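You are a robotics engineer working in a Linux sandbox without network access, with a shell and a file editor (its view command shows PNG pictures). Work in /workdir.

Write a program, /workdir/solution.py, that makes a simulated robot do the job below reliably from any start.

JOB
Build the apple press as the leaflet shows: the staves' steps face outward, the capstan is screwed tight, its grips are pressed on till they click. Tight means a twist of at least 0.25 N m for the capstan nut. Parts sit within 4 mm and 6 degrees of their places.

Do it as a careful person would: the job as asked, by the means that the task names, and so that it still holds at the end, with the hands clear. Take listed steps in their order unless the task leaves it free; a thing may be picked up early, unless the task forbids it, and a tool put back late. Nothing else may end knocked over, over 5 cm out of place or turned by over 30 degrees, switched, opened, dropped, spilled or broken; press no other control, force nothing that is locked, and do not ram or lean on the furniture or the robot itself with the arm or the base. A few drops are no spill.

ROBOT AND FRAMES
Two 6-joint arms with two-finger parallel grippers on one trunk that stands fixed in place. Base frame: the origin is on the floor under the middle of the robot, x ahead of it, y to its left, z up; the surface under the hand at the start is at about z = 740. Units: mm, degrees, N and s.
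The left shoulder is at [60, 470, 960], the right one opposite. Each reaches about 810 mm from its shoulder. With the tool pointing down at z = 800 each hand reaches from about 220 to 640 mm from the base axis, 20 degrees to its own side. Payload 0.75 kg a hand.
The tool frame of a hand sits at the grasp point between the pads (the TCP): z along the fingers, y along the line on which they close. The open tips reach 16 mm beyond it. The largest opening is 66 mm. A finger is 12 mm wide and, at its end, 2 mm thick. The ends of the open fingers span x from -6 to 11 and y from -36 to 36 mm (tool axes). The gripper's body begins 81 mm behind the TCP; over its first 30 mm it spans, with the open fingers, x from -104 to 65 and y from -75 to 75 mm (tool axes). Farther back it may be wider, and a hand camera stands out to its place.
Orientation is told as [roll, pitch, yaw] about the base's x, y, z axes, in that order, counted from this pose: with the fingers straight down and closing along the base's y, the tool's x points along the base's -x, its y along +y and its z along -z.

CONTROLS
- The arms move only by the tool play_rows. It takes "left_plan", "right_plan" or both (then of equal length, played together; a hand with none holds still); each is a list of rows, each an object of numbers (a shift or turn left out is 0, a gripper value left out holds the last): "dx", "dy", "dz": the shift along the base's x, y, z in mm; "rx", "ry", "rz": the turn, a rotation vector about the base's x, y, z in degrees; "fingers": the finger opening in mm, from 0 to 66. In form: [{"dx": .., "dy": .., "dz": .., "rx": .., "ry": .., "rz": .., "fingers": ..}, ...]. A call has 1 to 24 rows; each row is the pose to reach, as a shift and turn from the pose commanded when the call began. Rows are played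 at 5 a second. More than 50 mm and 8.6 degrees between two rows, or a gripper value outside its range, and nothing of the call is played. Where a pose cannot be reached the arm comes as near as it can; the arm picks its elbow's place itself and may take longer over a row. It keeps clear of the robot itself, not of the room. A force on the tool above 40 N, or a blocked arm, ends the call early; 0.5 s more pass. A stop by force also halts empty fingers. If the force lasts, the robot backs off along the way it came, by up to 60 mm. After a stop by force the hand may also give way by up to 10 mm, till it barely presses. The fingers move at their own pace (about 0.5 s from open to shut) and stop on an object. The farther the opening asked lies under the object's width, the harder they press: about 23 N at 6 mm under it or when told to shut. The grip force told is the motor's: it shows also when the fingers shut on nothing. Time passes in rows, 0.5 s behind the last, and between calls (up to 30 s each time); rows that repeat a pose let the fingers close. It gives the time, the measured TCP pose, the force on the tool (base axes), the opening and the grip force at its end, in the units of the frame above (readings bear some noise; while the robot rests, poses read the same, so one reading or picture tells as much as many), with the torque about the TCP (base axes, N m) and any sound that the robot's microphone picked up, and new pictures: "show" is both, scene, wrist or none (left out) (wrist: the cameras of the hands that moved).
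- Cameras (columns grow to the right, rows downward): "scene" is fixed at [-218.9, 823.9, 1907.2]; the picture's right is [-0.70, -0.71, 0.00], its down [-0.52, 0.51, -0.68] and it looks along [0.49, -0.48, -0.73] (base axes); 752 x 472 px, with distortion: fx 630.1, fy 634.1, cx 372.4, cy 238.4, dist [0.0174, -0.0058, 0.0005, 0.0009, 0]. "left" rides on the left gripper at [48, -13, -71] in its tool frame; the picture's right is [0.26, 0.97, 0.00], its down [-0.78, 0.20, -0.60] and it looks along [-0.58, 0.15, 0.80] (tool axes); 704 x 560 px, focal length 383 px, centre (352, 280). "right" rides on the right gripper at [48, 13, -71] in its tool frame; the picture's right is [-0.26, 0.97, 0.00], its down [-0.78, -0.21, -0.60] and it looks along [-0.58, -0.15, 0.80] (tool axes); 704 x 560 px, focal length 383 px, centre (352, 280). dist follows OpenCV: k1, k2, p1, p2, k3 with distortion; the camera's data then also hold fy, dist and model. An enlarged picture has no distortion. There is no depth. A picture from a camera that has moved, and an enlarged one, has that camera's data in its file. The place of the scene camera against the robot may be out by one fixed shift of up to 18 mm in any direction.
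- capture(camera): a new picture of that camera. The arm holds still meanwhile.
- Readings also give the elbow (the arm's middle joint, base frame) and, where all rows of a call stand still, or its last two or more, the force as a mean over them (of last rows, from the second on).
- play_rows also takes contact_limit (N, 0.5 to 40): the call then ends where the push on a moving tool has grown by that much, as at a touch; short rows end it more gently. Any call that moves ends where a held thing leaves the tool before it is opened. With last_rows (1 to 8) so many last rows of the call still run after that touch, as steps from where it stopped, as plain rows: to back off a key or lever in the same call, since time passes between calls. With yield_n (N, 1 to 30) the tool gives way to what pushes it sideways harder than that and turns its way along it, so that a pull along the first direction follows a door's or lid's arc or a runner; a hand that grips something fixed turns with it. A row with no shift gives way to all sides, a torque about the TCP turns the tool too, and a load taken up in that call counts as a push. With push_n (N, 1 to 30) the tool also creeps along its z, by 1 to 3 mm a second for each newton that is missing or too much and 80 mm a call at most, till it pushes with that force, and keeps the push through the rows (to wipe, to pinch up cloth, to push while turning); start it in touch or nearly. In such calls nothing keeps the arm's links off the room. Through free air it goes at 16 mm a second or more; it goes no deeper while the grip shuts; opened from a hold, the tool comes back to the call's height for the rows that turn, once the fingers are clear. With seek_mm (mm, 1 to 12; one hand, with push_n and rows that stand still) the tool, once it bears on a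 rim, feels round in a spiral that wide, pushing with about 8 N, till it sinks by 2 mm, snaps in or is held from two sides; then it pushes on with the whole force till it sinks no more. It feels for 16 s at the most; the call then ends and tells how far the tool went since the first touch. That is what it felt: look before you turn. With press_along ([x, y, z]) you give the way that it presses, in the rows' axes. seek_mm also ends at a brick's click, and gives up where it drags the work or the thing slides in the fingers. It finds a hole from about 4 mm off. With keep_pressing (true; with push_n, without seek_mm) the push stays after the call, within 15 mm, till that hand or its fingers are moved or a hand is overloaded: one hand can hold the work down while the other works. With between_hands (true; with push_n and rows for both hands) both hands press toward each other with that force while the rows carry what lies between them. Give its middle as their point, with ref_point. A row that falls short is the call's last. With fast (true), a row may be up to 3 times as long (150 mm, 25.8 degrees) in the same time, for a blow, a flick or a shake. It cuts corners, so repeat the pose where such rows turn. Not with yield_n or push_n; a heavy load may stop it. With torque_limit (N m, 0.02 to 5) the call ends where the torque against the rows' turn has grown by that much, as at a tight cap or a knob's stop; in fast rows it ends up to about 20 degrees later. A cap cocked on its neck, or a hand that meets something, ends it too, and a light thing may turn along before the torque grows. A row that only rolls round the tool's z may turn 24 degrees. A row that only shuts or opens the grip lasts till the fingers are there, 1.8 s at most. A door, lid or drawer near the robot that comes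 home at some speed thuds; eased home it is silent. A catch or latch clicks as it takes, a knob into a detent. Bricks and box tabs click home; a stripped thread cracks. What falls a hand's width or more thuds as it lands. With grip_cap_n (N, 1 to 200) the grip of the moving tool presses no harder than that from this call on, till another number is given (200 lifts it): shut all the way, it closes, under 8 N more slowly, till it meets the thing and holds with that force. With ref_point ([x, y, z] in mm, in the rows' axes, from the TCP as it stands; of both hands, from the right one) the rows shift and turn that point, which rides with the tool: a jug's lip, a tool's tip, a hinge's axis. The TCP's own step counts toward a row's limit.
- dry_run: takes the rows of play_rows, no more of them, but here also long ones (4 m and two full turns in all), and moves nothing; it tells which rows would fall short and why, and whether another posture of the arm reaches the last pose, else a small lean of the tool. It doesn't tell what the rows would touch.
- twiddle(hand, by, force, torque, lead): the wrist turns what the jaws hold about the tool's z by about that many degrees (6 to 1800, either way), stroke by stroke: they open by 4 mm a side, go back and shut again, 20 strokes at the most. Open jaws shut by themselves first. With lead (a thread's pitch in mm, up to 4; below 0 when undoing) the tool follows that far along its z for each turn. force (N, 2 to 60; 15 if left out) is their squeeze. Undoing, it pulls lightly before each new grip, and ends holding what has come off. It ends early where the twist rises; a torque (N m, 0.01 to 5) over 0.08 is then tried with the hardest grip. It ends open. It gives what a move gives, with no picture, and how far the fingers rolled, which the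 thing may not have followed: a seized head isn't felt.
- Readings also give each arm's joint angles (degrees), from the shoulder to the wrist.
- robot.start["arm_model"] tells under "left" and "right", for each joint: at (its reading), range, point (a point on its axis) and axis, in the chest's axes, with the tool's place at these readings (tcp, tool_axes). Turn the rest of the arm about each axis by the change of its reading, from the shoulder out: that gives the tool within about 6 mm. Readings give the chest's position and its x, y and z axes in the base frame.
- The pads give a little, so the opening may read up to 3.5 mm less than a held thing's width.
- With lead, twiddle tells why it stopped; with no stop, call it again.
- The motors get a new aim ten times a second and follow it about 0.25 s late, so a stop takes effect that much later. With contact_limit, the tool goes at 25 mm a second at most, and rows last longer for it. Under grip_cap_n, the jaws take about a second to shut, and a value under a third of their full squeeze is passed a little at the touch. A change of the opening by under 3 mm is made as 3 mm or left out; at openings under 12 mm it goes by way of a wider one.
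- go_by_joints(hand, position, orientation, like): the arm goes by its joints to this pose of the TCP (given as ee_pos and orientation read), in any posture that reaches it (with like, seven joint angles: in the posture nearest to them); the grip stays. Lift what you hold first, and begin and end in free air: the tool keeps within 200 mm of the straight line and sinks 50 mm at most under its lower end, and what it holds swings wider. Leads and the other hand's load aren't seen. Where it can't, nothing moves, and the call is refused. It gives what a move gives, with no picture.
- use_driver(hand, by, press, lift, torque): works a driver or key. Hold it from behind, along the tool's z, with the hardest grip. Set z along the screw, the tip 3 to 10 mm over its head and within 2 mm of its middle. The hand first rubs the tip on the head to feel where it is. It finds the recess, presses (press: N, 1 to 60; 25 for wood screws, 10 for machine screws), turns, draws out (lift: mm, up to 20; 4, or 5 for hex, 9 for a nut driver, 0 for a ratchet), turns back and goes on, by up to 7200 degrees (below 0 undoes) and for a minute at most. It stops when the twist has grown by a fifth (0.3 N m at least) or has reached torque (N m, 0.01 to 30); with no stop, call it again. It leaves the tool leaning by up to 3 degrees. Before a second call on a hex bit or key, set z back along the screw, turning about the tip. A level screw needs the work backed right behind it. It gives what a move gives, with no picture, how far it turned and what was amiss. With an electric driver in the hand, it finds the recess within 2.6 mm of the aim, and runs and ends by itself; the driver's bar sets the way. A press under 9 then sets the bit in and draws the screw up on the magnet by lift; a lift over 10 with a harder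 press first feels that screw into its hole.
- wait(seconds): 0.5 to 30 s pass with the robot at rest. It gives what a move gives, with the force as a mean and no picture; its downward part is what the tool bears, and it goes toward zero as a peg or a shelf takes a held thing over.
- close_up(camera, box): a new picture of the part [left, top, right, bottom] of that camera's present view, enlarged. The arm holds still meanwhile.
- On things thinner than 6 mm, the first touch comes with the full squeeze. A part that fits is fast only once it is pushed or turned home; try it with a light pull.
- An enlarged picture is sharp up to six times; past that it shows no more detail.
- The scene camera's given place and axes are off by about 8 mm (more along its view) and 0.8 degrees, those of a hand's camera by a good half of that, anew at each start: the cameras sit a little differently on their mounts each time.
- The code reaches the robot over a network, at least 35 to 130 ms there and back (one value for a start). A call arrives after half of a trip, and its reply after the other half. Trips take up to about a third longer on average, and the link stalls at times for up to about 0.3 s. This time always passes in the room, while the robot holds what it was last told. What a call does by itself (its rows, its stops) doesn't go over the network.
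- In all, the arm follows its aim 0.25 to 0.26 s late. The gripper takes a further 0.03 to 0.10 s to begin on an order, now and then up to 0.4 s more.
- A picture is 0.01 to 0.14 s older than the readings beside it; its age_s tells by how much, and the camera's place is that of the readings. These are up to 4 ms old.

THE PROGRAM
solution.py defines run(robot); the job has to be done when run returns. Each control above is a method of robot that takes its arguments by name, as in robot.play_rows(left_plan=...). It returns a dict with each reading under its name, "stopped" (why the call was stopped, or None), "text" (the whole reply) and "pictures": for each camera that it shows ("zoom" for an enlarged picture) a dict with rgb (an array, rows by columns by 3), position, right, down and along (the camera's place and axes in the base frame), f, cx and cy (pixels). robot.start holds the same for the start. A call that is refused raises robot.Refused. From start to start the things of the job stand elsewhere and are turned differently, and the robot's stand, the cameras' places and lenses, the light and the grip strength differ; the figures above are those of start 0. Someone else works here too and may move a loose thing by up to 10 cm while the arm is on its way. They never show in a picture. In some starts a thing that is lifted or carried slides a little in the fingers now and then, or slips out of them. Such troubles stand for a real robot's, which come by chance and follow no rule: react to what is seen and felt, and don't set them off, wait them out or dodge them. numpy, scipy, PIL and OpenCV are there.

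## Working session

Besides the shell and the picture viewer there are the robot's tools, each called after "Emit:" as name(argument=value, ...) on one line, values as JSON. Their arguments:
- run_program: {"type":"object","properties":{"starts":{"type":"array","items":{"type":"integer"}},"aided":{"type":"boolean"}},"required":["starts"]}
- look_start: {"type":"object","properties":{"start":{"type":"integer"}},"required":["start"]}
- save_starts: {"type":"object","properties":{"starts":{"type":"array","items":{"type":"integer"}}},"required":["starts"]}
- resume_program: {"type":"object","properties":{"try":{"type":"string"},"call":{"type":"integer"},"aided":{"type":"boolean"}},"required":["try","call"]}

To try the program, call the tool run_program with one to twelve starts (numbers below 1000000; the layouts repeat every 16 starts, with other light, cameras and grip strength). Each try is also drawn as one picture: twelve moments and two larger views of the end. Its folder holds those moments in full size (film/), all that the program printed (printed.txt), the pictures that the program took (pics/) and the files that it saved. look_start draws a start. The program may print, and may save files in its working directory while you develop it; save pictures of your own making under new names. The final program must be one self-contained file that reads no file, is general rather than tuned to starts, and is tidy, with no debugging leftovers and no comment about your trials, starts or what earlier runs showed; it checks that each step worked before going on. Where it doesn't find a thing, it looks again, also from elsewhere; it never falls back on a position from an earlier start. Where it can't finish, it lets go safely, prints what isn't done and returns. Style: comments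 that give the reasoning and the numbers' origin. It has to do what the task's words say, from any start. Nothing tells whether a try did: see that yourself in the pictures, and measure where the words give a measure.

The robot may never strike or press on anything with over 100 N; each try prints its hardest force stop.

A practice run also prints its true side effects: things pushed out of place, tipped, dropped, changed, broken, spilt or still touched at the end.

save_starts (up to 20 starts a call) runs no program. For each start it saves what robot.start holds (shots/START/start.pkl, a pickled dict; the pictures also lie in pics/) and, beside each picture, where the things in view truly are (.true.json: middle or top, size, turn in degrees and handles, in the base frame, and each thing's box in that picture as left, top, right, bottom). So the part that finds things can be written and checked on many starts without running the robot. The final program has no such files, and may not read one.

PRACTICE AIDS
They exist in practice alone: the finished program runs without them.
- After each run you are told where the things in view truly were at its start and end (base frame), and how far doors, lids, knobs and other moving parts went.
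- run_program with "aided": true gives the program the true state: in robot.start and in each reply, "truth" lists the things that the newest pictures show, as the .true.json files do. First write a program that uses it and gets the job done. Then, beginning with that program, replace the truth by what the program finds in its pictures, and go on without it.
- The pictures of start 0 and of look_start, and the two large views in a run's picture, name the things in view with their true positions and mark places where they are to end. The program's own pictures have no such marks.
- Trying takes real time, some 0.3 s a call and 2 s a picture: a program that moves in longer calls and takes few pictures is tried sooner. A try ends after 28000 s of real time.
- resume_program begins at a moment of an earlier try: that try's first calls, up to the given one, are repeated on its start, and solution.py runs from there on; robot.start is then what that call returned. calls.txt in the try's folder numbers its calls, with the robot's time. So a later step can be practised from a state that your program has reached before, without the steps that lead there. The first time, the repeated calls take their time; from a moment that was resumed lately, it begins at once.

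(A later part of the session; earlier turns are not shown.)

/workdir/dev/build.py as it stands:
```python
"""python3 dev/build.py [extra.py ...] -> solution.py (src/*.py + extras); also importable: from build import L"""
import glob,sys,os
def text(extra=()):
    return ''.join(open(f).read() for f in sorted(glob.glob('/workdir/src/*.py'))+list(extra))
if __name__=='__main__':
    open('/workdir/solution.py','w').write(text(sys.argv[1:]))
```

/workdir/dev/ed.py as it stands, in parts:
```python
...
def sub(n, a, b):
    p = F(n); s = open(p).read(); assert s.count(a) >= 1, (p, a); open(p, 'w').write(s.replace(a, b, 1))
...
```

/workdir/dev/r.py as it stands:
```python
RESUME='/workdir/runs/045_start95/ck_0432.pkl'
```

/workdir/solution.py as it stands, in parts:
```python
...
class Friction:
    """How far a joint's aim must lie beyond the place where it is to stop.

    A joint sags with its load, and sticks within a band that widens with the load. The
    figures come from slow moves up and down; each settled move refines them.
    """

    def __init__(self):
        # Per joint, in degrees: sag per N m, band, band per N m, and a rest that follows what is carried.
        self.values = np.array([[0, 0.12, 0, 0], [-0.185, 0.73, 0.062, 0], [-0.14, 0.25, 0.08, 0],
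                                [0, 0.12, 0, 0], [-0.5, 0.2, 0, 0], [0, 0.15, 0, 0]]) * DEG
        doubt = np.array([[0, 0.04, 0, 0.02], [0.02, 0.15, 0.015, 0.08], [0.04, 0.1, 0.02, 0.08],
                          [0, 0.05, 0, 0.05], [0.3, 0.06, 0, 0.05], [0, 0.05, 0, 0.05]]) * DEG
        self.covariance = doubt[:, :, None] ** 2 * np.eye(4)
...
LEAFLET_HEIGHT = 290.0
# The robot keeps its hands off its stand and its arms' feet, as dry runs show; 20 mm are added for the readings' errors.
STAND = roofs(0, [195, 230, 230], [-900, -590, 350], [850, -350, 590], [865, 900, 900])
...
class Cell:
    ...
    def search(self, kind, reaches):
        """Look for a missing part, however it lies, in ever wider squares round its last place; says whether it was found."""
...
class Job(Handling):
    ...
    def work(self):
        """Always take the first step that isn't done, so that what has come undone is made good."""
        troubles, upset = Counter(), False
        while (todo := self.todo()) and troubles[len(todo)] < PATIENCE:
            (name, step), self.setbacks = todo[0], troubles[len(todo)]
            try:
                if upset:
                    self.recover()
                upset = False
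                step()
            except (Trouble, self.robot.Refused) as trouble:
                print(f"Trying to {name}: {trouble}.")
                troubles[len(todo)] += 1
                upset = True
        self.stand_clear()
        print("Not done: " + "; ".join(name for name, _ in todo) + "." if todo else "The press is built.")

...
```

```bash
cd /workdir; cat src/47_hunt.py src/50_kin.py
```

```text
# ---------------------------------------------------------------- finding a part that lies anyhow

def family(paint):
    return "any wood" if "wood" in paint else paint


def render(picture, things):
    """Per pixel: one over the depth of the nearest of these things, its number counted from 1, and its face's normal."""
    width, height = picture.size
    nearness, owner = np.zeros((height, width), np.float32), np.zeros((height, width), np.uint8)
    normals = np.zeros((height, width, 3), np.float32)
    across, down = ((np.arange(size) - centre) / picture.focal for size, centre in zip(picture.size, picture.centre))
    for number, (shape, frame) in enumerate(things, 1):
        local = place(inverse(picture.frame) @ frame, shape.faces)
        local = local[(dot(face_normals(local), local[:, 0]) < -0.01) & (local[..., 2].min(1) > 5)]
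        for face, normal, corners in zip(local, face_normals(local), picture.pixels(local)):
            (left, top), (right, bottom) = np.clip([corners.min(0), corners.max(0) + 2], 0, picture.size).astype(int)
            if left < right and top < bottom:
                mask, window = np.zeros((bottom - top, right - left), np.uint8), np.s_[top:bottom, left:right]
                cv2.fillConvexPoly(mask, np.round(16 * (corners - [left, top])).astype(np.int32), 1, shift=4)
                plane = (normal[0] * across[left:right] + normal[1] * down[top:bottom, None] + normal[2]) / (normal @ face[0])
                plane = mask * plane.clip(1 / face[:, 2].max(), 1 / face[:, 2].min())
                nearer = plane > nearness[window]
                nearness[window][nearer], owner[window][nearer], normals[window][nearer] = plane[nearer], number, normal
    return nearness, owner, normals


class Clues:
    """What a picture shows of a kind's paint, and of edges, that the known things don't explain."""

    def __init__(self, picture, kind, things, table_top):
        self.picture, self.shape = picture, kind.shape
        self.nearness, owner, normals = render(picture, things)

        def span(values):
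            return cv2.morphologyEx(values, cv2.MORPH_GRADIENT, np.ones((3, 3)))

        borders = (span(owner) > 0) | (span(normals).max(2) > 0.4) | (span(self.nearness) > 0.04 * self.nearness)
        self.unexplained = cv2.dilate(borders.astype(np.uint8), np.ones((3, 3))) == 0
        # The evidence is 1 for the part's paint where another is due, -1 for that other, and 0 where the two are alike.
        paints = np.array(["table"] + [family(PAINT_OF.get(shape, "any wood")) for shape, _ in things])
        pixels = np.indices(picture.size // 2).T * 2.0
        due = sum(picture.image.suits(paint, pixels) * (paints == paint)[owner[::2, ::2]] for paint in set(paints))
        evidence = picture.image.suits(family(kind.paint), pixels) - np.maximum(due, picture.image.suits("table", pixels))
        # The floor round the table has the colour of wood.
        counts = self.unexplained & ((owner > 0) | (render(picture, [table_top])[0] > 0))
        self.evidence = np.where(counts[::2, ::2], evidence, np.minimum(evidence, 0)).astype(np.float32)

    @cached_property
    def distances(self):
        return edges_of(self.picture.image).distances(np.pi, self.unexplained)

    def look_up(self, local):
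        """For points in the camera's frame: row, column, and whether they lie in plain view."""
        column, row = np.moveaxis(np.round(self.picture.pixels(local).clip(0, self.picture.size - 1)).astype(int), -1, 0)
        return row, column, (self.picture.clear[row, column] > 0) & (self.nearness[row, column] * (local[..., 2] - 3) < 1)

    def edge_scores(self, frames, slack):
        """For many poses, the share of the outline that has an edge within slack mm, less what chance gives."""
        edges = self.shape.edges[RANDOM.permutation(len(self.shape.edges))[:200]]
        points, tangents, left, right = edges[dot(np.cross(edges[:, 2], edges[:, 3]), edges[:, 1]) > 0].transpose(1, 0, 2)
        to_camera = inverse(self.picture.frame) @ frames
        left_seen, right_seen = (inverse(to_camera)[:, :3, 3] @ side.T > dot(side, points) for side in (left, right))
        which, k = np.nonzero((left_seen != right_seen) | left_seen & (dot(left, right) < 0.85))
        local, heading = place(to_camera, points)[which, k], (tangents @ to_camera[:, :3, :3].transpose(0, 2, 1))[which, k]
        along = heading[:, :2] * local[:, 2:] - local[:, :2] * heading[:, 2:]
        layer = np.round(np.arctan2(-along[:, 0], along[:, 1]) * len(self.distances) / np.pi).astype(int) % len(self.distances)
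        row, column, seen = self.look_up(local)
        near = np.maximum(1 - self.distances[layer, row, column] / 4 / np.clip(slack * self.picture.focal / local[:, 2], 2, 60), 0)
        return np.bincount(which, seen * (near - 0.2), len(frames)) * len(frames) / len(which)


def paint_evidence(clues, points):
    """Whether the part fills these points, from -1 to 1. One picture that sees past a point outweighs three that don't."""
    total, views = np.zeros((2,) + points.shape[:-1])
    for clue in clues:
        row, column, seen = clue.look_up(place(inverse(clue.picture.frame), points))
        evidence = clue.evidence[row // 2, column // 2] * seen
        total, views = total + np.minimum(evidence, 3 * evidence), views + seen
    return np.maximum(total / np.maximum(views, 2), -1)


def suspects(kind, clues, relief, low, high, count):
    """The places, likeliest first, at which a kind's paint lies unexplained on the table or on top of things."""
    grid = level_grid(low, high, 0.0, 4)
    grid[..., 2] = relief.height(grid)
    best = np.max([paint_evidence(clues, grid + rise * UP) for rise in (2, 7, 14, 24)], 0).clip(0)
    best = cv2.GaussianBlur(best * ~relief.tall(grid), (0, 0), kind.shape.radius / 8)
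    found = []
    while len(found) < count and best.max() > 0.03:
        found.append(grid[np.unravel_index(best.argmax(), best.shape)] + 10 * UP)
        best[norm((grid - found[-1])[..., :2]) < kind.shape.radius + 25] = 0
    return found


def hunt(kind, clues, relief, spot, last, step=3.0):
    """Likely poses of a part near a spot, the best first; last is its last known pose.

    Random poses are bred to fill the space that has the part's paint in every picture, and
    then to lay their outlines on the pictures' edges. They are handled about the part's middle.
    """
    reach, middle = kind.shape.radius + 50, shift(*kind.shape.middle)
    floor = level_grid(spot - reach, spot + reach, relief.table, step)
    top = min(relief.height(floor).max(), relief.table + 180) + 1.5 * kind.shape.radius
    grid = floor[:, :, None] + np.arange(1, top - relief.table, step)[:, None] * UP
    volume = np.where(grid[..., 2] > relief.height(grid) - 3, paint_evidence(clues, grid), -1)
    volume = np.pad(volume, 1, constant_values=-0.7)
    floating = np.pad(np.maximum(relief.gap_under(grid) - 10, 0), 1, "edge")
    points = place(inverse(middle), kind.points - 1.0 * kind.normals)[RANDOM.permutation(len(kind.points))[:48]]
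    extent = np.diag(points.std(0))

    def bulk(frames):
        cells = tuple(np.clip((place(frames, points) - grid[0, 0, 0]) / step + 1.5, 0, np.array(volume.shape) - 1).astype(int).T)
        return volume[cells].mean(0) - 0.03 * floating[cells].min(0)

    def unlike(frames, scores, cell, count):
        """The best pose of each cell of a grid over place and attitude, in which a part and its flips fall together."""
        frames = frames[np.argsort(-scores)[:20 * count]]
        attitude = (frames[:, :3, :3] @ extent @ frames[:, :3, :3].transpose(0, 2, 1)).reshape(-1, 9)
        first = np.unique(np.round(np.c_[frames[:, :3, 3], attitude] / cell), axis=0, return_index=True)[1]
        return frames[np.sort(first)[:count]]

    def bred(frames, sway, count):
        steps = RANDOM.normal(size=(count, 6)) * sway * np.repeat([1, 1.5 / kind.shape.radius], 3) * RANDOM.uniform(0.3, 1, (count, 1))
        return np.r_[frames, frames[RANDOM.integers(len(frames), size=count)] @ nudge(steps)]

    # Half of the poses start from the usual ways of lying, half from any attitude.
    count, chance = 30000, np.maximum(volume[1:-1, 1:-1, 1:-1].ravel() + 0.05, 1e-4) ** 2
    attitudes = np.r_[turn(2, RANDOM.uniform(0, 2 * np.pi, count)) @ pose(kind.rests[RANDOM.integers(len(kind.rests), size=count), :3, :3]),
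                      pose(Rotation.from_quat(RANDOM.normal(size=(count, 4))).as_matrix())]
    frames = (pose(position=grid.reshape(-1, 3)[RANDOM.choice(len(chance), 2 * count, p=chance / chance.sum())])
              @ attitudes @ pose(position=-points[RANDOM.integers(len(points), size=2 * count)]))
    for sway in (9, 6):
        frames = bred(unlike(frames, bulk(frames), 12, 1500), sway, count)
    frames = unlike(frames, bulk(frames), 5, 6000)
    if norm((last @ middle)[:2, 3] - spot[:2]) < reach:  # it may have dropped straight down, or slid
        slides = pose(position=level_grid([-75, -75], [76, 76], 0.0, 4).reshape(-1, 3))
        frames = np.r_[frames, bred(shift(z=-np.arange(0, 90, 3)) @ last @ middle, 5, 2000), slides @ last @ middle]
    for slack in (7, 6, 5, 4, 3, 2.5, 2, 1.5):
        scores = sum(clue.edge_scores(frames @ inverse(middle), slack) for clue in clues) / len(clues) + 0.3 * bulk(frames)
        best = unlike(frames, scores, 1.5 * slack, 30 * int(slack))
        frames = bred(best, 0.7 * slack, 3000)
    return unlike(best, -np.arange(len(best)), 12, 3) @ inverse(middle)


def flip_fits(kind, pictures, frame):
    """Fits held close to a pose and to each of its flips, so that they differ only in the edges that tell these apart."""
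    return [refine(kind.shape, pictures, guess, guess, spread(*[0.3] * 6), (0.6,)) for guess in map(kind.plain, frame @ kind.flips)]


def fit_any_way(kind, pictures, frame, table):
    """The best fit near a pose or any of its flips. If one that lies level on the table is nearly as good, that is taken."""
    guesses = [kind.plain(guess) for guess in frame @ kind.flips]
    doubt = spread(1.5, 1.5, 1.5, 3, 3, 0.1 if kind.sides == ROUND else 3)
    choices = [(1.0, fit_shape(kind.shape, pictures, guess, doubt, tries=400)) for guess in guesses]
    for guess in guesses:
        level = kind.levelled(guess, table)
        if kind.astray(guess, level) < 12:
            choices.append((1.15, fit_shape(kind.shape, pictures, level, resting_doubt(kind, level, 2, 4), tries=400)))
    fit = max(choices, key=lambda choice: choice[0] * choice[1].surplus)[1]
    return max(flip_fits(kind, pictures, fit.frame), key=lambda fit: fit.surplus)


def plausibility(kind, clues, relief, fit):
    """A fit's share of edges found, less what speaks against it.

    That is wrong paint, cutting into things, floating, or lying at the leaflet, whose drawings look like parts.
    """
    points = place(fit.frame, kind.points - 1.0 * kind.normals)
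    above = points[:, 2] - relief.height(points)
    return (fit.share * min(fit.count / 100, 1) + 0.3 * min(paint_evidence(clues, points).mean(), 0.2)
            - 2 * np.mean(above < -5) - 0.03 * max(relief.gap_under(points).min() - 5, 0) - 0.3 * relief.tall(points, 10).mean())


# ---------------------------------------------------------------- arm geometry

class Geometry:
    """One arm: waist, shoulder, elbow, then a ball wrist of roll, pitch and spin."""

    ELBOW_SET = np.arctan2(60, 300)  # the upper arm runs 300 mm up and 60 mm forward

    def __init__(self, start, hand):
        model = start["arm_model"][hand]
        points = np.array(model["point"])
        self.shoulder = np.round(start["chest position"]) + points[1]
        self.upper, self.fore = np.hypot(300, 60), round(norm(points[5] - points[3]))
        self.hand = norm(points[5] - model["tcp"])
        self.mount = camera_mount(hand)

    def links(self, joints):
        """Frames at the shoulder, elbow and wrist (before and after its pitch), and the tool's."""
        waist, lift, bend, roll, pitch, spin = np.moveaxis(np.asarray(joints), -1, 0)
        shoulder = shift(*self.shoulder) @ turn(2, waist) @ turn(1, lift + self.ELBOW_SET)
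        elbow = shoulder @ shift(z=self.upper) @ turn(1, bend - self.ELBOW_SET)
        wrist = elbow @ shift(z=self.fore) @ turn(2, roll)
        palm = wrist @ turn(1, pitch)
        return shoulder, elbow, wrist, palm, palm @ turn(2, spin) @ shift(z=self.hand)

    def tool(self, joints):
        return self.links(joints)[-1]

    def joints(self, tool):
        """Elbow up and wrist bent forward. Out of reach, the elbow comes out straight."""
        x, y, z = np.moveaxis(tool[..., :3, 3] - tool[..., :3, 2] * self.hand - self.shoulder, -1, 0)
        cosine = (x * x + y * y + z * z - self.upper ** 2 - self.fore ** 2) / (2 * self.upper * self.fore)
        bend, waist = np.arccos(np.clip(cosine, -1, 1)), np.arctan2(y, x)
        lift = np.arctan2(np.hypot(x, y), z) - np.arctan2(self.fore * np.sin(bend), self.upper + self.fore * np.cos(bend))
        rest = inverse(turn(2, waist) @ turn(1, lift + bend)) @ tool
        return np.stack([waist, lift - self.ELBOW_SET, bend + self.ELBOW_SET, np.arctan2(rest[..., 1, 2], rest[..., 0, 2]),
                         np.arccos(np.clip(rest[..., 2, 2], -1, 1)), np.arctan2(rest[..., 2, 1], -rest[..., 2, 0])], -1)

    def jacobian(self, joints):
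        shoulder, elbow, wrist, palm, tool = self.links(joints)
        axes = np.array([UP, shoulder[:3, 1], elbow[:3, 1], wrist[:3, 2], palm[:3, 1], tool[:3, 2]])
        points = np.array([link[:3, 3] for link in (shoulder, shoulder, elbow, wrist, wrist, wrist)])
        return np.r_[np.cross(axes, tool[:3, 3] - points).T, axes.T]


def read_tool(reply, hand):
    rotation = Rotation.from_euler("xyz", reply[hand + "_orientation"], degrees=True).as_matrix()
    return pose(rotation, reply[hand + "_ee_pos"]) @ TOOL_DOWN


def read_camera(data):
    rotation = Rotation.from_matrix(np.c_[data["right"], data["down"], data["along"]])
    return pose(rotation.as_matrix(), data["position"])


class Calibration:
    """Where the arms, their cameras and the press base truly are.

    Each joint reads wrong by a constant of a few degrees, and each camera sits a few
    millimetres off its stated place. Views of the base from many postures give both.
    """

    def __init__(self, geometry, base_guess):
        self.geometry, self.views = geometry, []
        # Per hand six joint offsets and the camera's shift and turn; then the base's place and yaw.
        self.guess = np.r_[np.zeros(24), base_guess, 0]
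        self.doubt = np.r_[np.tile(np.r_[np.array([1.5, 0.8, 0.8, 2.5, 2.2, 2.5]) * DEG, [3.0] * 3, [0.3 * DEG] * 3], 2), 25, 25, 3, 8 * DEG]
        self.values, self.covariance = self.guess.copy(), np.diag(self.doubt ** 2)

    def expect(self, spot):
        self.guess[24:26] = self.values[24:26] = spot[:2]

    def count(self, hand):
        return sum(view[0] == hand for view in self.views)

    def forget(self, hand):
        self.views = [view for view in self.views if view[0] != hand]
        self.solve()

    def offsets(self, hand, values=None):
        return (self.values if values is None else values)[12 * HANDS.index(hand):][:6]

    def mount(self, hand, values=None):
        return self.geometry[hand].mount @ nudge((self.values if values is None else values)[12 * HANDS.index(hand):][6:12])

    def base(self, values=None):
        values = self.values if values is None else values
        return shift(*values[24:27]) @ turn(2, values[27])

    def read_joints(self, hand, data):
        """The joint readings at which a picture was taken."""
        return self.geometry[hand].joints(read_camera(data) @ inverse(self.geometry[hand].mount))

    def camera(self, hand, readings, values=None):
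        return self.geometry[hand].tool(readings + self.offsets(hand, values)) @ self.mount(hand, values)

    def base_doubt(self, hand, readings):
        """How far the base may seem to lie from its place in a picture, as a covariance."""
        def seen(values):
            return inverse(self.camera(hand, readings, values)) @ self.base(values)

        back = inverse(seen(self.values))
        slopes = np.stack([step_of(back @ seen(self.values + 1e-4 * row)) / 1e-4 for row in np.eye(28)], -1)
        return slopes @ self.covariance @ np.swapaxes(slopes, -1, -2) + spread(0.4, 0.4, 0.4, 0.1, 0.1, 0.1)

    def add(self, hand, readings, base_in_camera, covariance):
        """Take in a view and throw out the one that then fits worst, if it fits badly; says whether all were kept."""
        whiten = np.linalg.inv(np.linalg.cholesky(covariance + spread(0.15, 0.15, 0.15, 0.04, 0.04, 0.04)))
        self.views.append((hand, readings, base_in_camera, whiten))
        self.solve()
        misfits = norm(self.misfits(self.values))
        if misfits.max() < 7:
            return True
        del self.views[misfits.argmax()]
        self.solve()
        return False

    def misfits(self, values):
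        """Per view, how far the base seems off its place, in standard deviations."""
        result = np.zeros((len(self.views), 6))
        for hand in HANDS:
            own = [k for k, view in enumerate(self.views) if view[0] == hand]
            if own:
                readings, seen, whiten = (np.array([self.views[k][item] for k in own]) for item in (1, 2, 3))
                steps = step_of(inverse(self.camera(hand, readings, values) @ seen) @ self.base(values))
                result[own] = (whiten @ steps[..., None])[..., 0]
        return result

    def solve(self):
        solution = least_squares(lambda values: np.r_[self.misfits(values).ravel(), (values - self.guess) / self.doubt],
                                 self.values, x_scale=self.doubt, method="lm")
        self.values, self.covariance = solution.x, np.linalg.inv(solution.jac.T @ solution.jac)
```

```bash
cd /workdir; cat dev/ed.py; cat > /tmp/e.py <<'E'
from ed import *
sub('90','''            except (Trouble, self.robot.Refused) as trouble:
                print(f"Trying to {name}: {trouble}.")''','''            except Exception as trouble:  # a refused call, or a fit that breaks down, is a trouble like any other
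                print(f"Trying to {name}: {trouble}.")''')
sub('90','''            except (Trouble, self.robot.Refused) as trouble:
                print(f"Trying to take the hands away''','''            except Exception as trouble:
                print(f"Trying to take the hands away''')
sub('70',"# The robot keeps its hands off its stand and its arms' feet, as dry runs show; 20 mm are added for the readings' errors.",
 "# The robot's stand and its arms' feet, as far out as it keeps its own hands off them; 20 mm are added for the readings' errors.")
sub('55',"""The
    figures come from slow moves up and down; each settled move refines them.""","""The
    figures are the joints' measured lags in slow moves up and down; each settled move refines them.""")
E
dev/x /tmp/e.py; : > dev/r.py; python3 dev/build.py; cat > /tmp/e.py <<'E'
import ast,re,collections
s=open('/workdir/solution.py').read(); t=ast.parse(s)
defs=[]
for n in ast.walk(t):
    if isinstance(n,(ast.FunctionDef,ast.ClassDef)): defs.append(n.name)
    if isinstance(n,(ast.Import,ast.ImportFrom)): defs+= [(a.asname or a.name) for a in n.names]
for n in t.body:
    if isinstance(n,ast.Assign):
        defs+=[x.id for tg in n.targets for x in ast.walk(tg) if isinstance(x,ast.Name)]
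used=collections.Counter()
for n in ast.walk(t):
    if isinstance(n,ast.Name) and isinstance(n.ctx,ast.Load): used[n.id]+=1
    if isinstance(n,ast.Attribute) and isinstance(n.ctx,ast.Load): used[n.attr]+=1
print('unused',[d for d in defs if not used[d] and not d.startswith('__')])
print('attrs',sorted({n.attr for n in ast.walk(t) if isinstance(n,ast.Attribute) and isinstance(n.ctx,ast.Store) and not used[n.attr]}))
for f in ast.walk(t):
    if isinstance(f,ast.FunctionDef):
        st={x.id for x in ast.walk(f) if isinstance(x,ast.Name) and isinstance(x.ctx,ast.Store)}|{a.arg for a in f.args.args}
        ld={x.id for x in ast.walk(f) if isinstance(x,ast.Name) and isinstance(x.ctx,ast.Load)}
        u=st-ld-{'_','self'}
        if u: print(f.name,u)
print(len(s.split('\n')),'lines; longest',max(map(len,s.split('\n'))),sum(len(l)>130 for l in s.split('\n')))
print([l for l in s.split('\n') if re.search(r'\b(open\(|pickle|truth|trial|earlier run|start \d)',l)])
E
python3 /tmp/e.py; grep -n 'print(' solution.py
```

```text
import glob
def F(n): return glob.glob('/workdir/src/%s*.py' % n)[0] if n[0].isdigit() else '/workdir/dev/' + n
def sub(n, a, b):
    p = F(n); s = open(p).read(); assert s.count(a) >= 1, (p, a); open(p, 'w').write(s.replace(a, b, 1))
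def cut(n, a, b, new):
    """replace from the start of a up to the start of b (b='' -> end of file)"""
    p = F(n); s = open(p).read(); i = s.index(a); j = s.index(b, i + 1) if b else len(s); open(p, 'w').write(s[:i] + new + s[j:])
unused ['run']
attrs []
2763 lines; longest 141 39
[]
2486:                print(f"Trying to {name}: {trouble}.")
2490:        print("Not done: " + "; ".join(name for name, _ in todo) + "." if todo else "The press is built.")
2501:                print(f"Trying to take the hands away: {trouble}.")
```

```bash
cd /workdir; cp solution.py /tmp/final_v1.py; md5sum solution.py
```

```text
8951e4906c48ef1601f18dbf88e1f0da  solution.py
```

Emit:
run_program(starts=[96,97,98,99,100,103,108,110])

```text
start 96: the program ran to its end; ended at 1763 s after 718 calls; force stops 0; side effects: none; picture: runs/047_start96/film.png
truly, at the start (base frame, mm): strainer plate middle [299.0, 220.0, 747.0], turned 135.0 degrees; pressing board middle [392.0, -161.0, 754.0], turned -76.0 degrees; spacer block middle [314.0, 22.0, 753.0], turned 87.0 degrees; spacer block middle [560.0, -266.0, 753.0], turned 31.0 degrees; thrust collar middle [512.0, -105.0, 744.0], turned 137.0 degrees; stave middle [296.0, 440.0, 798.0], turned -90.0 degrees; stave middle [296.0, 360.0, 798.0], turned -90.0 degrees; stave middle [342.0, 440.0, 798.0], turned -90.0 degrees; stave middle [342.0, 360.0, 798.0], turned -90.0 degrees; stave middle [388.0, 440.0, 798.0], turned -90.0 degrees; stave middle [388.0, 360.0, 798.0], turned -90.0 degrees; stave middle [434.0, 440.0, 798.0], turned -90.0 degrees; stave middle [434.0, 360.0, 798.0], turned -90.0 degrees; basket hoop middle [533.0, 467.0, 748.0], turned -173.0 degrees; capstan nut middle [591.0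, 20.0, 757.0], turned -89.0 degrees; capstan grip middle [379.0, -309.0, 753.0], turned 144.0 degrees
truly, at the end (base frame, mm): pressing board middle [485.0, 151.0, 820.0], turned -124.0 degrees; spacer block middle [486.0, 149.0, 847.0], turned 25.0 degrees; spacer block middle [485.0, 150.0, 873.0], turned 149.0 degrees; thrust collar middle [484.0, 150.0, 890.0], turned 92.0 degrees; stave middle [485.0, 84.0, 844.0], turned 0.0 degrees; stave middle [438.0, 104.0, 844.0], turned -45.0 degrees; stave middle [419.0, 150.0, 844.0], turned -90.0 degrees; stave middle [532.0, 103.0, 845.0], turned 45.0 degrees; stave middle [485.0, 216.0, 844.0], turned 180.0 degrees; stave middle [439.0, 196.0, 845.0], turned -135.0 degrees; stave middle [532.0, 196.0, 844.0], turned 135.0 degrees; stave middle [551.0, 150.0, 844.0], turned 90.0 degrees; basket hoop middle [485.0, 150.0, 889.0], turned -135.0 degrees; capstan nut middle [485.0, 150.0, 912.0], turned -103.0 degrees; capstan grip middle [472.0, 91.0, 934.0], turned -162.0 degrees; capstan grip middle [499.0, 208.0, 934.0], turned 54.0 degrees
Trying to put a grip on the capstan: things round the capstan grip aren't where they were.
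The press is built.

start 97: the program ran to its end; ended at 2006 s after 815 calls; force stops 0; side effects: none; picture: runs/047_start97/film.png
truly, at the start (base frame, mm): strainer plate middle [353.0, -217.0, 747.0], turned -139.0 degrees; pressing board middle [347.0, -362.0, 754.0], turned -173.0 degrees; spacer block middle [305.0, 79.0, 753.0], turned -66.0 degrees; spacer block middle [489.0, -124.0, 753.0], turned 9.0 degrees; thrust collar middle [634.0, -80.0, 744.0], turned -45.0 degrees; stave middle [296.0, 340.0, 798.0], turned -90.0 degrees; stave middle [296.0, 260.0, 798.0], turned -90.0 degrees; stave middle [342.0, 340.0, 798.0], turned -90.0 degrees; stave middle [342.0, 260.0, 798.0], turned -90.0 degrees; stave middle [388.0, 340.0, 798.0], turned -90.0 degrees; stave middle [388.0, 260.0, 798.0], turned -90.0 degrees; stave middle [434.0, 340.0, 798.0], turned -90.0 degrees; stave middle [434.0, 260.0, 798.0], turned -90.0 degrees; basket hoop middle [591.0, 371.0, 748.0], turned 53.0 degrees; capstan nut middle [590.0, -417.0, 757.0], turned -87.0 degrees; capstan grip middle [553.0, -298.0, 753.0], turned 17.0 degrees
truly, at the end (base frame, mm): strainer plate middle [485.0, 50.0, 799.0], turned -13.0 degrees; pressing board middle [486.0, 49.0, 820.0], turned 126.0 degrees; spacer block middle [486.0, 50.0, 847.0], turned -141.0 degrees; spacer block middle [486.0, 50.0, 873.0], turned 3.0 degrees; thrust collar middle [484.0, 49.0, 890.0], turned -45.0 degrees; stave middle [419.0, 50.0, 844.0], turned -90.0 degrees; stave middle [439.0, 3.0, 845.0], turned -45.0 degrees; stave middle [550.0, 50.0, 845.0], turned 90.0 degrees; stave middle [438.0, 97.0, 844.0], turned -135.0 degrees; stave middle [485.0, -15.0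, 845.0], turned 0.0 degrees; stave middle [484.0, 116.0, 844.0], turned 180.0 degrees; stave middle [532.0, 97.0, 844.0], turned 135.0 degrees; stave middle [531.0, 3.0, 845.0], turned 45.0 degrees; basket hoop middle [485.0, 52.0, 889.0], turned 45.0 degrees; capstan nut middle [485.0, 50.0, 912.0], turned -127.0 degrees; capstan grip middle [449.0, 2.0, 934.0], turned -97.0 degrees
Trying to stand a stave in a slot: the left arm finds no free way.
Trying to stand a stave in a slot: the stave doesn't go in.
Trying to stand a stave in a slot: things round the stave aren't where they were.
The press is built.

start 98: the program ran to its end; ended at 1990 s after 817 calls; force stops 0; side effects: none; picture: runs/047_start98/film.png
truly, at the start (base frame, mm): strainer plate middle [327.0, 128.0, 747.0], turned -10.0 degrees; pressing board middle [323.0, -232.0, 754.0], turned 100.0 degrees; spacer block middle [320.0, -95.0, 753.0], turned -161.0 degrees; spacer block middle [448.0, -190.0, 753.0], turned 59.0 degrees; thrust collar middle [421.0, -99.0, 744.0], turned 17.0 degrees; stave middle [296.0, 340.0, 798.0], turned -90.0 degrees; stave middle [296.0, 260.0, 798.0], turned -90.0 degrees; stave middle [342.0, 340.0, 798.0], turned -90.0 degrees; stave middle [342.0, 260.0, 798.0], turned -90.0 degrees; stave middle [388.0, 340.0, 798.0], turned -90.0 degrees; stave middle [388.0, 260.0, 798.0], turned -90.0 degrees; stave middle [434.0, 340.0, 798.0], turned -90.0 degrees; stave middle [434.0, 260.0, 798.0], turned -90.0 degrees; basket hoop middle [588.0, 376.0, 748.0], turned 15.0 degrees; capstan nut middle [577.0, -206.0, 757.0], turned -75.0 degrees; capstan grip middle [319.0, -333.0, 753.0], turned 12.0 degrees
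truly, at the end (base frame, mm): pressing board middle [485.0, 49.0, 820.0], turned -143.0 degrees; spacer block middle [485.0, 50.0, 847.0], turned -79.0 degrees; spacer block middle [484.0, 49.0, 873.0], turned 151.0 degrees; thrust collar middle [485.0, 51.0, 890.0], turned -49.0 degrees; stave middle [551.0, 50.0, 845.0], turned 90.0 degrees; stave middle [419.0, 49.0, 844.0], turned -90.0 degrees; stave middle [438.0, 3.0, 844.0], turned -45.0 degrees; stave middle [438.0, 96.0, 844.0], turned -135.0 degrees; stave middle [485.0, -16.0, 844.0], turned 0.0 degrees; stave middle [484.0, 116.0, 844.0], turned 180.0 degrees; stave middle [532.0, 96.0, 845.0], turned 135.0 degrees; stave middle [532.0, 3.0, 844.0], turned 45.0 degrees; basket hoop middle [485.0, 50.0, 889.0], turned 0.0 degrees; capstan nut middle [485.0, 50.0, 912.0], turned -128.0 degrees; capstan grip middle [448.0, 2.0, 934.0], turned -125.0 degrees; capstan grip middle [522.0, 97.0, 934.0], turned -144.0 degrees
Trying to put the spacer block on the spindle: the left arm was stopped: stopped in row 8 (left hand): the held thing left the tool; the commanded pose is now the measured one.
Trying to put the thrust collar on the spindle: the right arm was stopped: stopped in row 9 (right hand): the held thing left the tool; the commanded pose is now the measured one.
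Trying to press the grip on till it clicks: the grip doesn't click.
The press is built.

start 99: the program ran to its end; ended at 1684 s after 678 calls; force stops 0; side effects: none; picture: runs/047_start99/film.png
truly, at the start (base frame, mm): strainer plate middle [347.0, -44.0, 747.0], turned -94.0 degrees; pressing board middle [507.0, -55.0, 754.0], turned 114.0 degrees; spacer block middle [304.0, 179.0, 753.0], turned -30.0 degrees; spacer block middle [542.0, -262.0, 753.0], turned 38.0 degrees; thrust collar middle [362.0, 58.0, 744.0], turned 89.0 degrees; stave middle [296.0, 440.0, 798.0], turned -90.0 degrees; stave middle [296.0, 360.0, 798.0], turned -90.0 degrees; stave middle [342.0, 440.0, 798.0], turned -90.0 degrees; stave middle [342.0, 360.0, 798.0], turned -90.0 degrees; stave middle [388.0, 440.0, 798.0], turned -90.0 degrees; stave middle [388.0, 360.0, 798.0], turned -90.0 degrees; stave middle [434.0, 440.0, 798.0], turned -90.0 degrees; stave middle [434.0, 360.0, 798.0], turned -90.0 degrees; basket hoop middle [564.0, 416.0, 748.0], turned 41.0 degrees; capstan nut middle [346.0, -256.0, 757.0], turned -95.0 degrees; capstan grip middle [469.0, -173.0, 753.0], turned 153.0 degrees
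truly, at the end (base frame, mm): strainer plate middle [485.0, 150.0, 799.0], turned -81.0 degrees; pressing board middle [485.0, 150.0, 820.0], turned 82.0 degrees; spacer block middle [486.0, 149.0, 847.0], turned 136.0 degrees; spacer block middle [486.0, 150.0, 873.0], turned 136.0 degrees; thrust collar middle [486.0, 151.0, 890.0], turned -119.0 degrees; stave middle [485.0, 84.0, 844.0], turned 0.0 degrees; stave middle [438.0, 103.0, 844.0], turned -45.0 degrees; stave middle [419.0, 149.0, 845.0], turned -90.0 degrees; stave middle [531.0, 103.0, 844.0], turned 45.0 degrees; stave middle [486.0, 216.0, 844.0], turned 180.0 degrees; stave middle [438.0, 196.0, 844.0], turned -135.0 degrees; stave middle [532.0, 196.0, 845.0], turned 135.0 degrees; stave middle [551.0, 150.0, 845.0], turned 90.0 degrees; basket hoop middle [484.0, 150.0, 889.0], turned -45.0 degrees; capstan nut middle [485.0, 150.0, 912.0], turned 161.0 degrees; capstan grip middle [503.0, 183.0, 834.0], turned 57.0 degrees
Trying to put the pressing board on the spindle: things round the pressing board aren't where they were.
The press is built.

start 100: the program ran to its end; ended at 1691 s after 694 calls; force stops 1, the hardest at 40 N; side effects: none; picture: runs/047_start100/film.png
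truly, at the start (base frame, mm): strainer plate middle [297.0, -37.0, 747.0], turned 29.0 degrees; pressing board middle [360.0, -203.0, 754.0], turned 147.0 degrees; spacer block middle [708.0, -304.0, 753.0], turned 87.0 degrees; spacer block middle [542.0, -349.0, 753.0], turned -33.0 degrees; thrust collar middle [453.0, -92.0, 744.0], turned 161.0 degrees; stave middle [296.0, 340.0, 798.0], turned -90.0 degrees; stave middle [296.0, 260.0, 798.0], turned -90.0 degrees; stave middle [342.0, 340.0, 798.0], turned -90.0 degrees; stave middle [342.0, 260.0, 798.0], turned -90.0 degrees; stave middle [388.0, 340.0, 798.0], turned -90.0 degrees; stave middle [388.0, 260.0, 798.0], turned -90.0 degrees; stave middle [434.0, 340.0, 798.0], turned -90.0 degrees; stave middle [434.0, 260.0, 798.0], turned -90.0 degrees; basket hoop middle [561.0, 289.0, 748.0], turned 38.0 degrees; capstan nut middle [591.0, -86.0, 757.0], turned 157.0 degrees; capstan grip middle [416.0, -428.0, 753.0], turned 59.0 degrees
truly, at the end (base frame, mm): strainer plate middle [485.0, 50.0, 799.0], turned 120.0 degrees; pressing board middle [485.0, 50.0, 820.0], turned -104.0 degrees; spacer block middle [485.0, 49.0, 873.0], turned 116.0 degrees; spacer block middle [485.0, 49.0, 847.0], turned 86.0 degrees; thrust collar middle [485.0, 49.0, 890.0], turned 101.0 degrees; stave middle [419.0, 50.0, 844.0], turned -90.0 degrees; stave middle [438.0, 3.0, 844.0], turned -44.0 degrees; stave middle [551.0, 50.0, 845.0], turned 90.0 degrees; stave middle [438.0, 96.0, 844.0], turned -135.0 degrees; stave middle [485.0, -16.0, 844.0], turned 1.0 degrees; stave middle [485.0, 116.0, 844.0], turned 180.0 degrees; stave middle [532.0, 97.0, 844.0], turned 135.0 degrees; stave middle [532.0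, 3.0, 845.0], turned 45.0 degrees; basket hoop middle [485.0, 50.0, 889.0], turned 0.0 degrees; capstan nut middle [485.0, 50.0, 912.0], turned 143.0 degrees; capstan grip middle [437.0, 86.0, 934.0], turned -153.0 degrees
The press is built.

start 103: the program ran to its end; ended at 1879 s after 751 calls; force stops 0; side effects: none; picture: runs/047_start103/film.png
truly, at the start (base frame, mm): strainer plate middle [341.0, 62.0, 747.0], turned -84.0 degrees; pressing board middle [354.0, -305.0, 754.0], turned -127.0 degrees; spacer block middle [301.0, 224.0, 753.0], turned 128.0 degrees; spacer block middle [637.0, -240.0, 753.0], turned -86.0 degrees; thrust collar middle [706.0, -302.0, 744.0], turned 23.0 degrees; stave middle [296.0, 440.0, 798.0], turned -90.0 degrees; stave middle [296.0, 360.0, 798.0], turned -90.0 degrees; stave middle [342.0, 440.0, 798.0], turned -90.0 degrees; stave middle [342.0, 360.0, 798.0], turned -90.0 degrees; stave middle [388.0, 440.0, 798.0], turned -90.0 degrees; stave middle [388.0, 360.0, 798.0], turned -90.0 degrees; stave middle [434.0, 440.0, 798.0], turned -90.0 degrees; stave middle [434.0, 360.0, 798.0], turned -90.0 degrees; basket hoop middle [569.0, 360.0, 748.0], turned 25.0 degrees; capstan nut middle [576.0, 19.0, 757.0], turned 141.0 degrees; capstan grip middle [612.0, -79.0, 753.0], turned 44.0 degrees
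truly, at the end (base frame, mm): pressing board middle [486.0, 150.0, 820.0], turned 174.0 degrees; spacer block middle [485.0, 151.0, 847.0], turned -51.0 degrees; spacer block middle [486.0, 149.0, 873.0], turned 20.0 degrees; thrust collar middle [485.0, 150.0, 890.0], turned 77.0 degrees; stave middle [485.0, 84.0, 844.0], turned 0.0 degrees; stave middle [439.0, 104.0, 844.0], turned -45.0 degrees; stave middle [419.0, 150.0, 844.0], turned -90.0 degrees; stave middle [485.0, 216.0, 844.0], turned -180.0 degrees; stave middle [439.0, 196.0, 844.0], turned -135.0 degrees; stave middle [532.0, 103.0, 844.0], turned 45.0 degrees; stave middle [532.0, 197.0, 845.0], turned 135.0 degrees; stave middle [551.0, 150.0, 845.0], turned 90.0 degrees; basket hoop middle [485.0, 150.0, 889.0], turned 45.0 degrees; capstan nut middle [485.0, 150.0, 912.0], turned 77.0 degrees; capstan grip middle [498.0, 208.0, 934.0], turned -74.0 degrees; capstan grip middle [472.0, 91.0, 934.0], turned -162.0 degrees
The press is built.

start 108: the program ran to its end; ended at 1795 s after 721 calls; force stops 0; side effects: none; picture: runs/047_start108/film.png
truly, at the start (base frame, mm): strainer plate middle [382.0, -19.0, 747.0], turned -15.0 degrees; pressing board middle [373.0, -376.0, 754.0], turned -60.0 degrees; spacer block middle [668.0, 208.0, 753.0], turned 93.0 degrees; spacer block middle [576.0, -346.0, 753.0], turned 86.0 degrees; thrust collar middle [604.0, -433.0, 744.0], turned -25.0 degrees; stave middle [346.0, 340.0, 798.0], turned -90.0 degrees; stave middle [346.0, 260.0, 798.0], turned -90.0 degrees; stave middle [392.0, 340.0, 798.0], turned -90.0 degrees; stave middle [392.0, 260.0, 798.0], turned -90.0 degrees; stave middle [438.0, 340.0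, 798.0], turned -90.0 degrees; stave middle [438.0, 260.0, 798.0], turned -90.0 degrees; stave middle [484.0, 340.0, 798.0], turned -90.0 degrees; stave middle [484.0, 260.0, 798.0], turned -90.0 degrees; basket hoop middle [606.0, 409.0, 748.0], turned 126.0 degrees; capstan nut middle [594.0, -219.0, 757.0], turned 109.0 degrees; capstan grip middle [489.0, -238.0, 753.0], turned 106.0 degrees
truly, at the end (base frame, mm): strainer plate middle [534.0, 50.0, 799.0], turned -90.0 degrees; pressing board middle [534.0, 50.0, 820.0], turned -166.0 degrees; spacer block middle [535.0, 50.0, 847.0], turned 79.0 degrees; spacer block middle [534.0, 50.0, 873.0], turned 41.0 degrees; thrust collar middle [534.0, 50.0, 890.0], turned -55.0 degrees; stave middle [489.0, 3.0, 844.0], turned -45.0 degrees; stave middle [469.0, 49.0, 845.0], turned -90.0 degrees; stave middle [601.0, 50.0, 845.0], turned 91.0 degrees; stave middle [489.0, 97.0, 845.0], turned -135.0 degrees; stave middle [535.0, 116.0, 844.0], turned -180.0 degrees; stave middle [535.0, -16.0, 844.0], turned 1.0 degrees; stave middle [582.0, 97.0, 844.0], turned 135.0 degrees; stave middle [581.0, 4.0, 845.0], turned 46.0 degrees; basket hoop middle [534.0, 50.0, 889.0], turned 137.0 degrees; capstan nut middle [535.0, 50.0, 912.0], turned 20.0 degrees; capstan grip middle [478.0, 30.0, 934.0], turned -98.0 degrees
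Trying to put a grip on the capstan: things round the capstan grip aren't where they were.
The press is built.

start 110: the program ran to its end; ended at 1852 s after 746 calls; force stops 0; side effects: none; picture: runs/047_start110/film.png
truly, at the start (base frame, mm): strainer plate middle [388.0, 7.0, 747.0], turned 131.0 degrees; pressing board middle [318.0, -261.0, 754.0], turned 171.0 degrees; spacer block middle [672.0, -298.0, 753.0], turned -118.0 degrees; spacer block middle [546.0, -229.0, 753.0], turned 161.0 degrees; thrust collar middle [522.0, -56.0, 744.0], turned 62.0 degrees; stave middle [296.0, 440.0, 798.0], turned -90.0 degrees; stave middle [296.0, 360.0, 798.0], turned -90.0 degrees; stave middle [342.0, 440.0, 798.0], turned -90.0 degrees; stave middle [342.0, 360.0, 798.0], turned -90.0 degrees; stave middle [388.0, 440.0, 798.0], turned -90.0 degrees; stave middle [388.0, 360.0, 798.0], turned -90.0 degrees; stave middle [434.0, 440.0, 798.0], turned -90.0 degrees; stave middle [434.0, 360.0, 798.0], turned -90.0 degrees; basket hoop middle [584.0, 423.0, 748.0], turned -180.0 degrees; capstan nut middle [655.0, -84.0, 757.0], turned 56.0 degrees; capstan grip middle [501.0, 30.0, 753.0], turned -150.0 degrees
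truly, at the end (base frame, mm): strainer plate middle [484.0, 150.0, 799.0], turned 40.0 degrees; pressing board middle [485.0, 150.0, 820.0], turned -33.0 degrees; spacer block middle [486.0, 149.0, 873.0], turned 2.0 degrees; spacer block middle [486.0, 149.0, 847.0], turned 178.0 degrees; thrust collar middle [485.0, 149.0, 890.0], turned -17.0 degrees; stave middle [485.0, 84.0, 844.0], turned 0.0 degrees; stave middle [438.0, 103.0, 844.0], turned -45.0 degrees; stave middle [419.0, 150.0, 844.0], turned -90.0 degrees; stave middle [438.0, 196.0, 844.0], turned -135.0 degrees; stave middle [485.0, 216.0, 844.0], turned -180.0 degrees; stave middle [532.0, 103.0, 845.0], turned 45.0 degrees; stave middle [532.0, 196.0, 844.0], turned 135.0 degrees; stave middle [551.0, 150.0, 844.0], turned 90.0 degrees; basket hoop middle [485.0, 150.0, 889.0], turned -180.0 degrees; capstan nut middle [485.0, 150.0, 912.0], turned 67.0 degrees; capstan grip middle [508.0, 205.0, 934.0], turned 150.0 degrees
The press is built.
```

```bash
cd /workdir; md5sum solution.py; cat runs/047_start99/printed.txt; tail -n 125 runs/047_start99/calls.txt | tr '\n' ';' | sed 's/ s play_rows/p/g; s/ s capture/C/g'; echo; ls runs/047_start99/pics | grep png | sort -n | tail -22 | tr '\n' ' '
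```

```text
8951e4906c48ef1601f18dbf88e1f0da  solution.py
Trying to put the pressing board on the spindle: things round the pressing board aren't where they were.
The press is built.
554 1393.3p;555 1394.9p;556 1396.5p;557 1398.1p;558 1399.8p;559 1401.4p;560 1403.2p;561 1404.8p;562 1406.5p;563 1408.1p;564 1409.9p;565 1411.9p;566 1414.5p;567 1414.7C;568 1419.1p;569 1422.0p;570 1423.6p;571 1425.2p;572 1426.8p;573 1428.5p;574 1430.1p;575 1431.7p;576 1433.4p;577 1435.0p;578 1436.6p;579 1438.3p;580 1439.9p;581 1441.6p;582 1443.3p;583 1445.0p;584 1446.8p;585 1449.0p;586 1451.4p;587 1451.6C;588 1458.2p;589 1460.5p;590 1465.9p;591 1469.3p;592 1469.5C;593 1472.3p;594 1472.4C;595 1474.6p;596 1476.6p;597 1478.2p;598 1479.8p;599 1482.5p;600 1482.6C;601 1488.2p;602 1493.7p;603 1495.4p;604 1495.5C;605 1498.2p;606 1499.8p;607 1502.8p;608 1504.6p;609 1506.1p;610 1508.5p;611 1508.6C;612 1514.3p;613 1519.7p;614 1521.9p;615 1527.4p;616 1531.2p;617 1533.8p;618 1536.2p;619 1538.1p;620 1539.9p;621 1541.7p;622 1543.5p;623 1545.4p;624 1547.6p;625 1553.1p;626 1555.9p;627 1561.4p;628 1564.4p;629 1564.5C;630 1567.2p;631 1567.3C;632 1569.4p;633 1571.0p;634 1572.7p;635 1574.3p;636 1576.3p;637 1577.9p;638 1580.6p;639 1580.7C;640 1586.6p;641 1592.0p;642 1596.7p;643 1596.8C;644 1599.4p;645 1601.0p;646 1602.7p;647 1604.3p;648 1605.9p;649 1608.7p;650 1610.6p;651 1612.0p;652 1614.5p;653 1614.6C;654 1620.2p;655 1625.7p;656 1626.9p;657 1632.3p;658 1635.1p;659 1638.0p;660 1640.4p;661 1642.2p;662 1644.0p;663 1645.9p;664 1648.3p;665 1653.8p;666 1656.4p;667 1659.3p;668 1660.9p;669 1662.5p;670 1664.1p;671 1665.8p;672 1667.6p;673 1669.8p;674 1672.4p;675 1675.7p;676 1675.8C;677 1681.6p;678 1684.4p;
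542_left.png 549_left.png 557_left.png 564_left.png 571_left.png 578_left.png 586_left.png 593_left.png 600_left.png 625_left.png 645_left.png 651_right.png 653_right.png 659_right.png 663_right.png 670_right.png 689_right.png 691_right.png 699_right.png 703_right.png 713_right.png 737_left.png 
```

View /workdir/runs/047_start99/film.png

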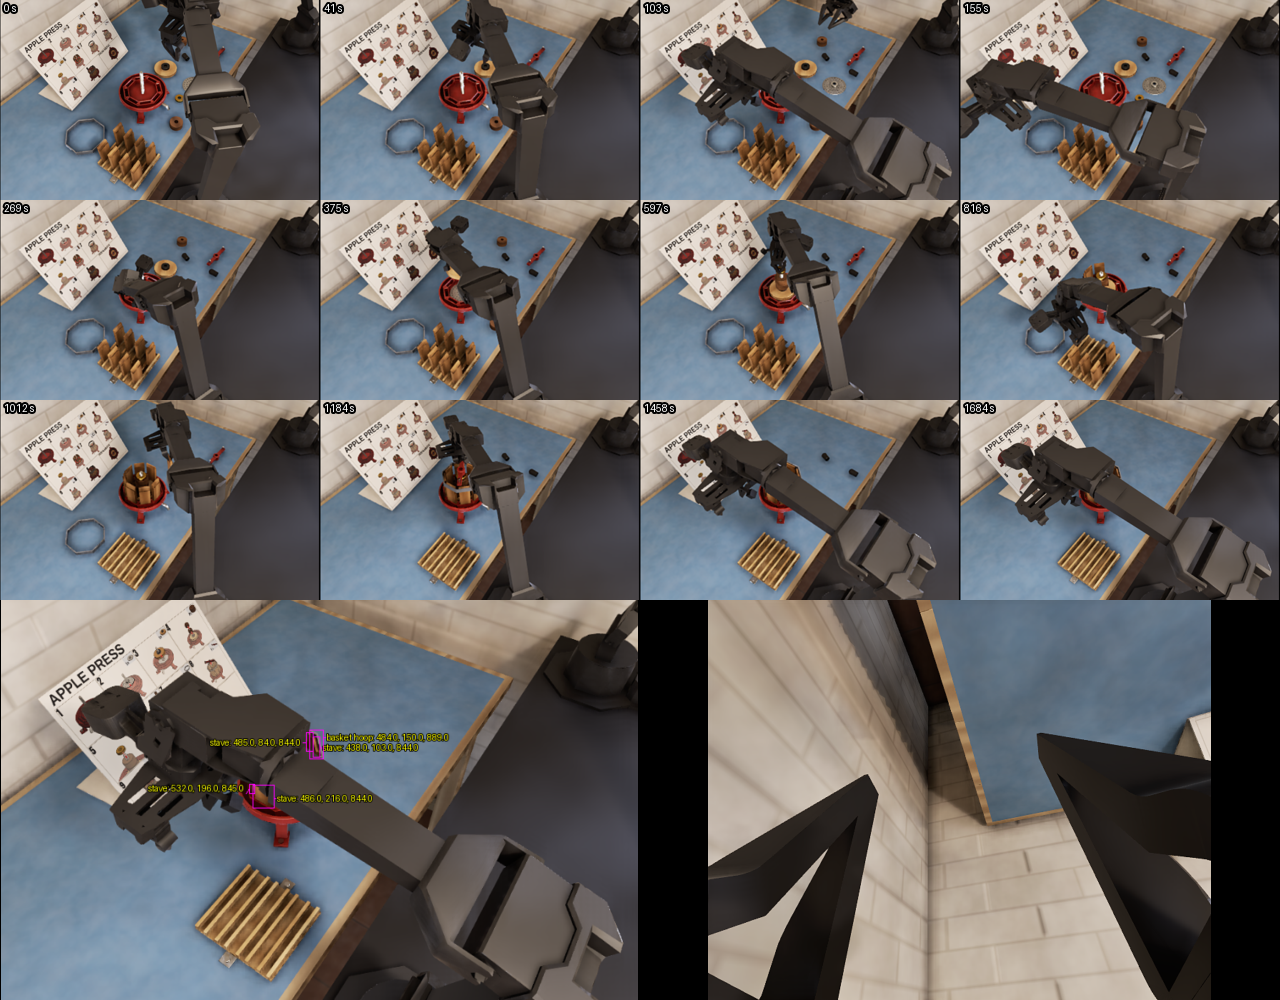

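```bash
cd /workdir; cat > /tmp/e.py <<'E'
import cv2,glob,numpy as np
ims=[]
for n in ('645_left','659_right','663_right','670_right','699_right','703_right','713_right','737_left'):
    im=cv2.imread(f'/workdir/runs/047_start99/pics/{n}.png'); im=(255*(im/255.)**.7).astype(np.uint8); im=cv2.resize(im,(493,392),interpolation=cv2.INTER_AREA); cv2.putText(im,n,(5,20),0,.7,(0,255,255),2); ims.append(im)
cv2.imwrite('/workdir/tmp/m.png',np.vstack([np.hstack(ims[:4]),np.hstack(ims[4:])]))
E
dev/x /tmp/e.py
```

```text
(no output)
```

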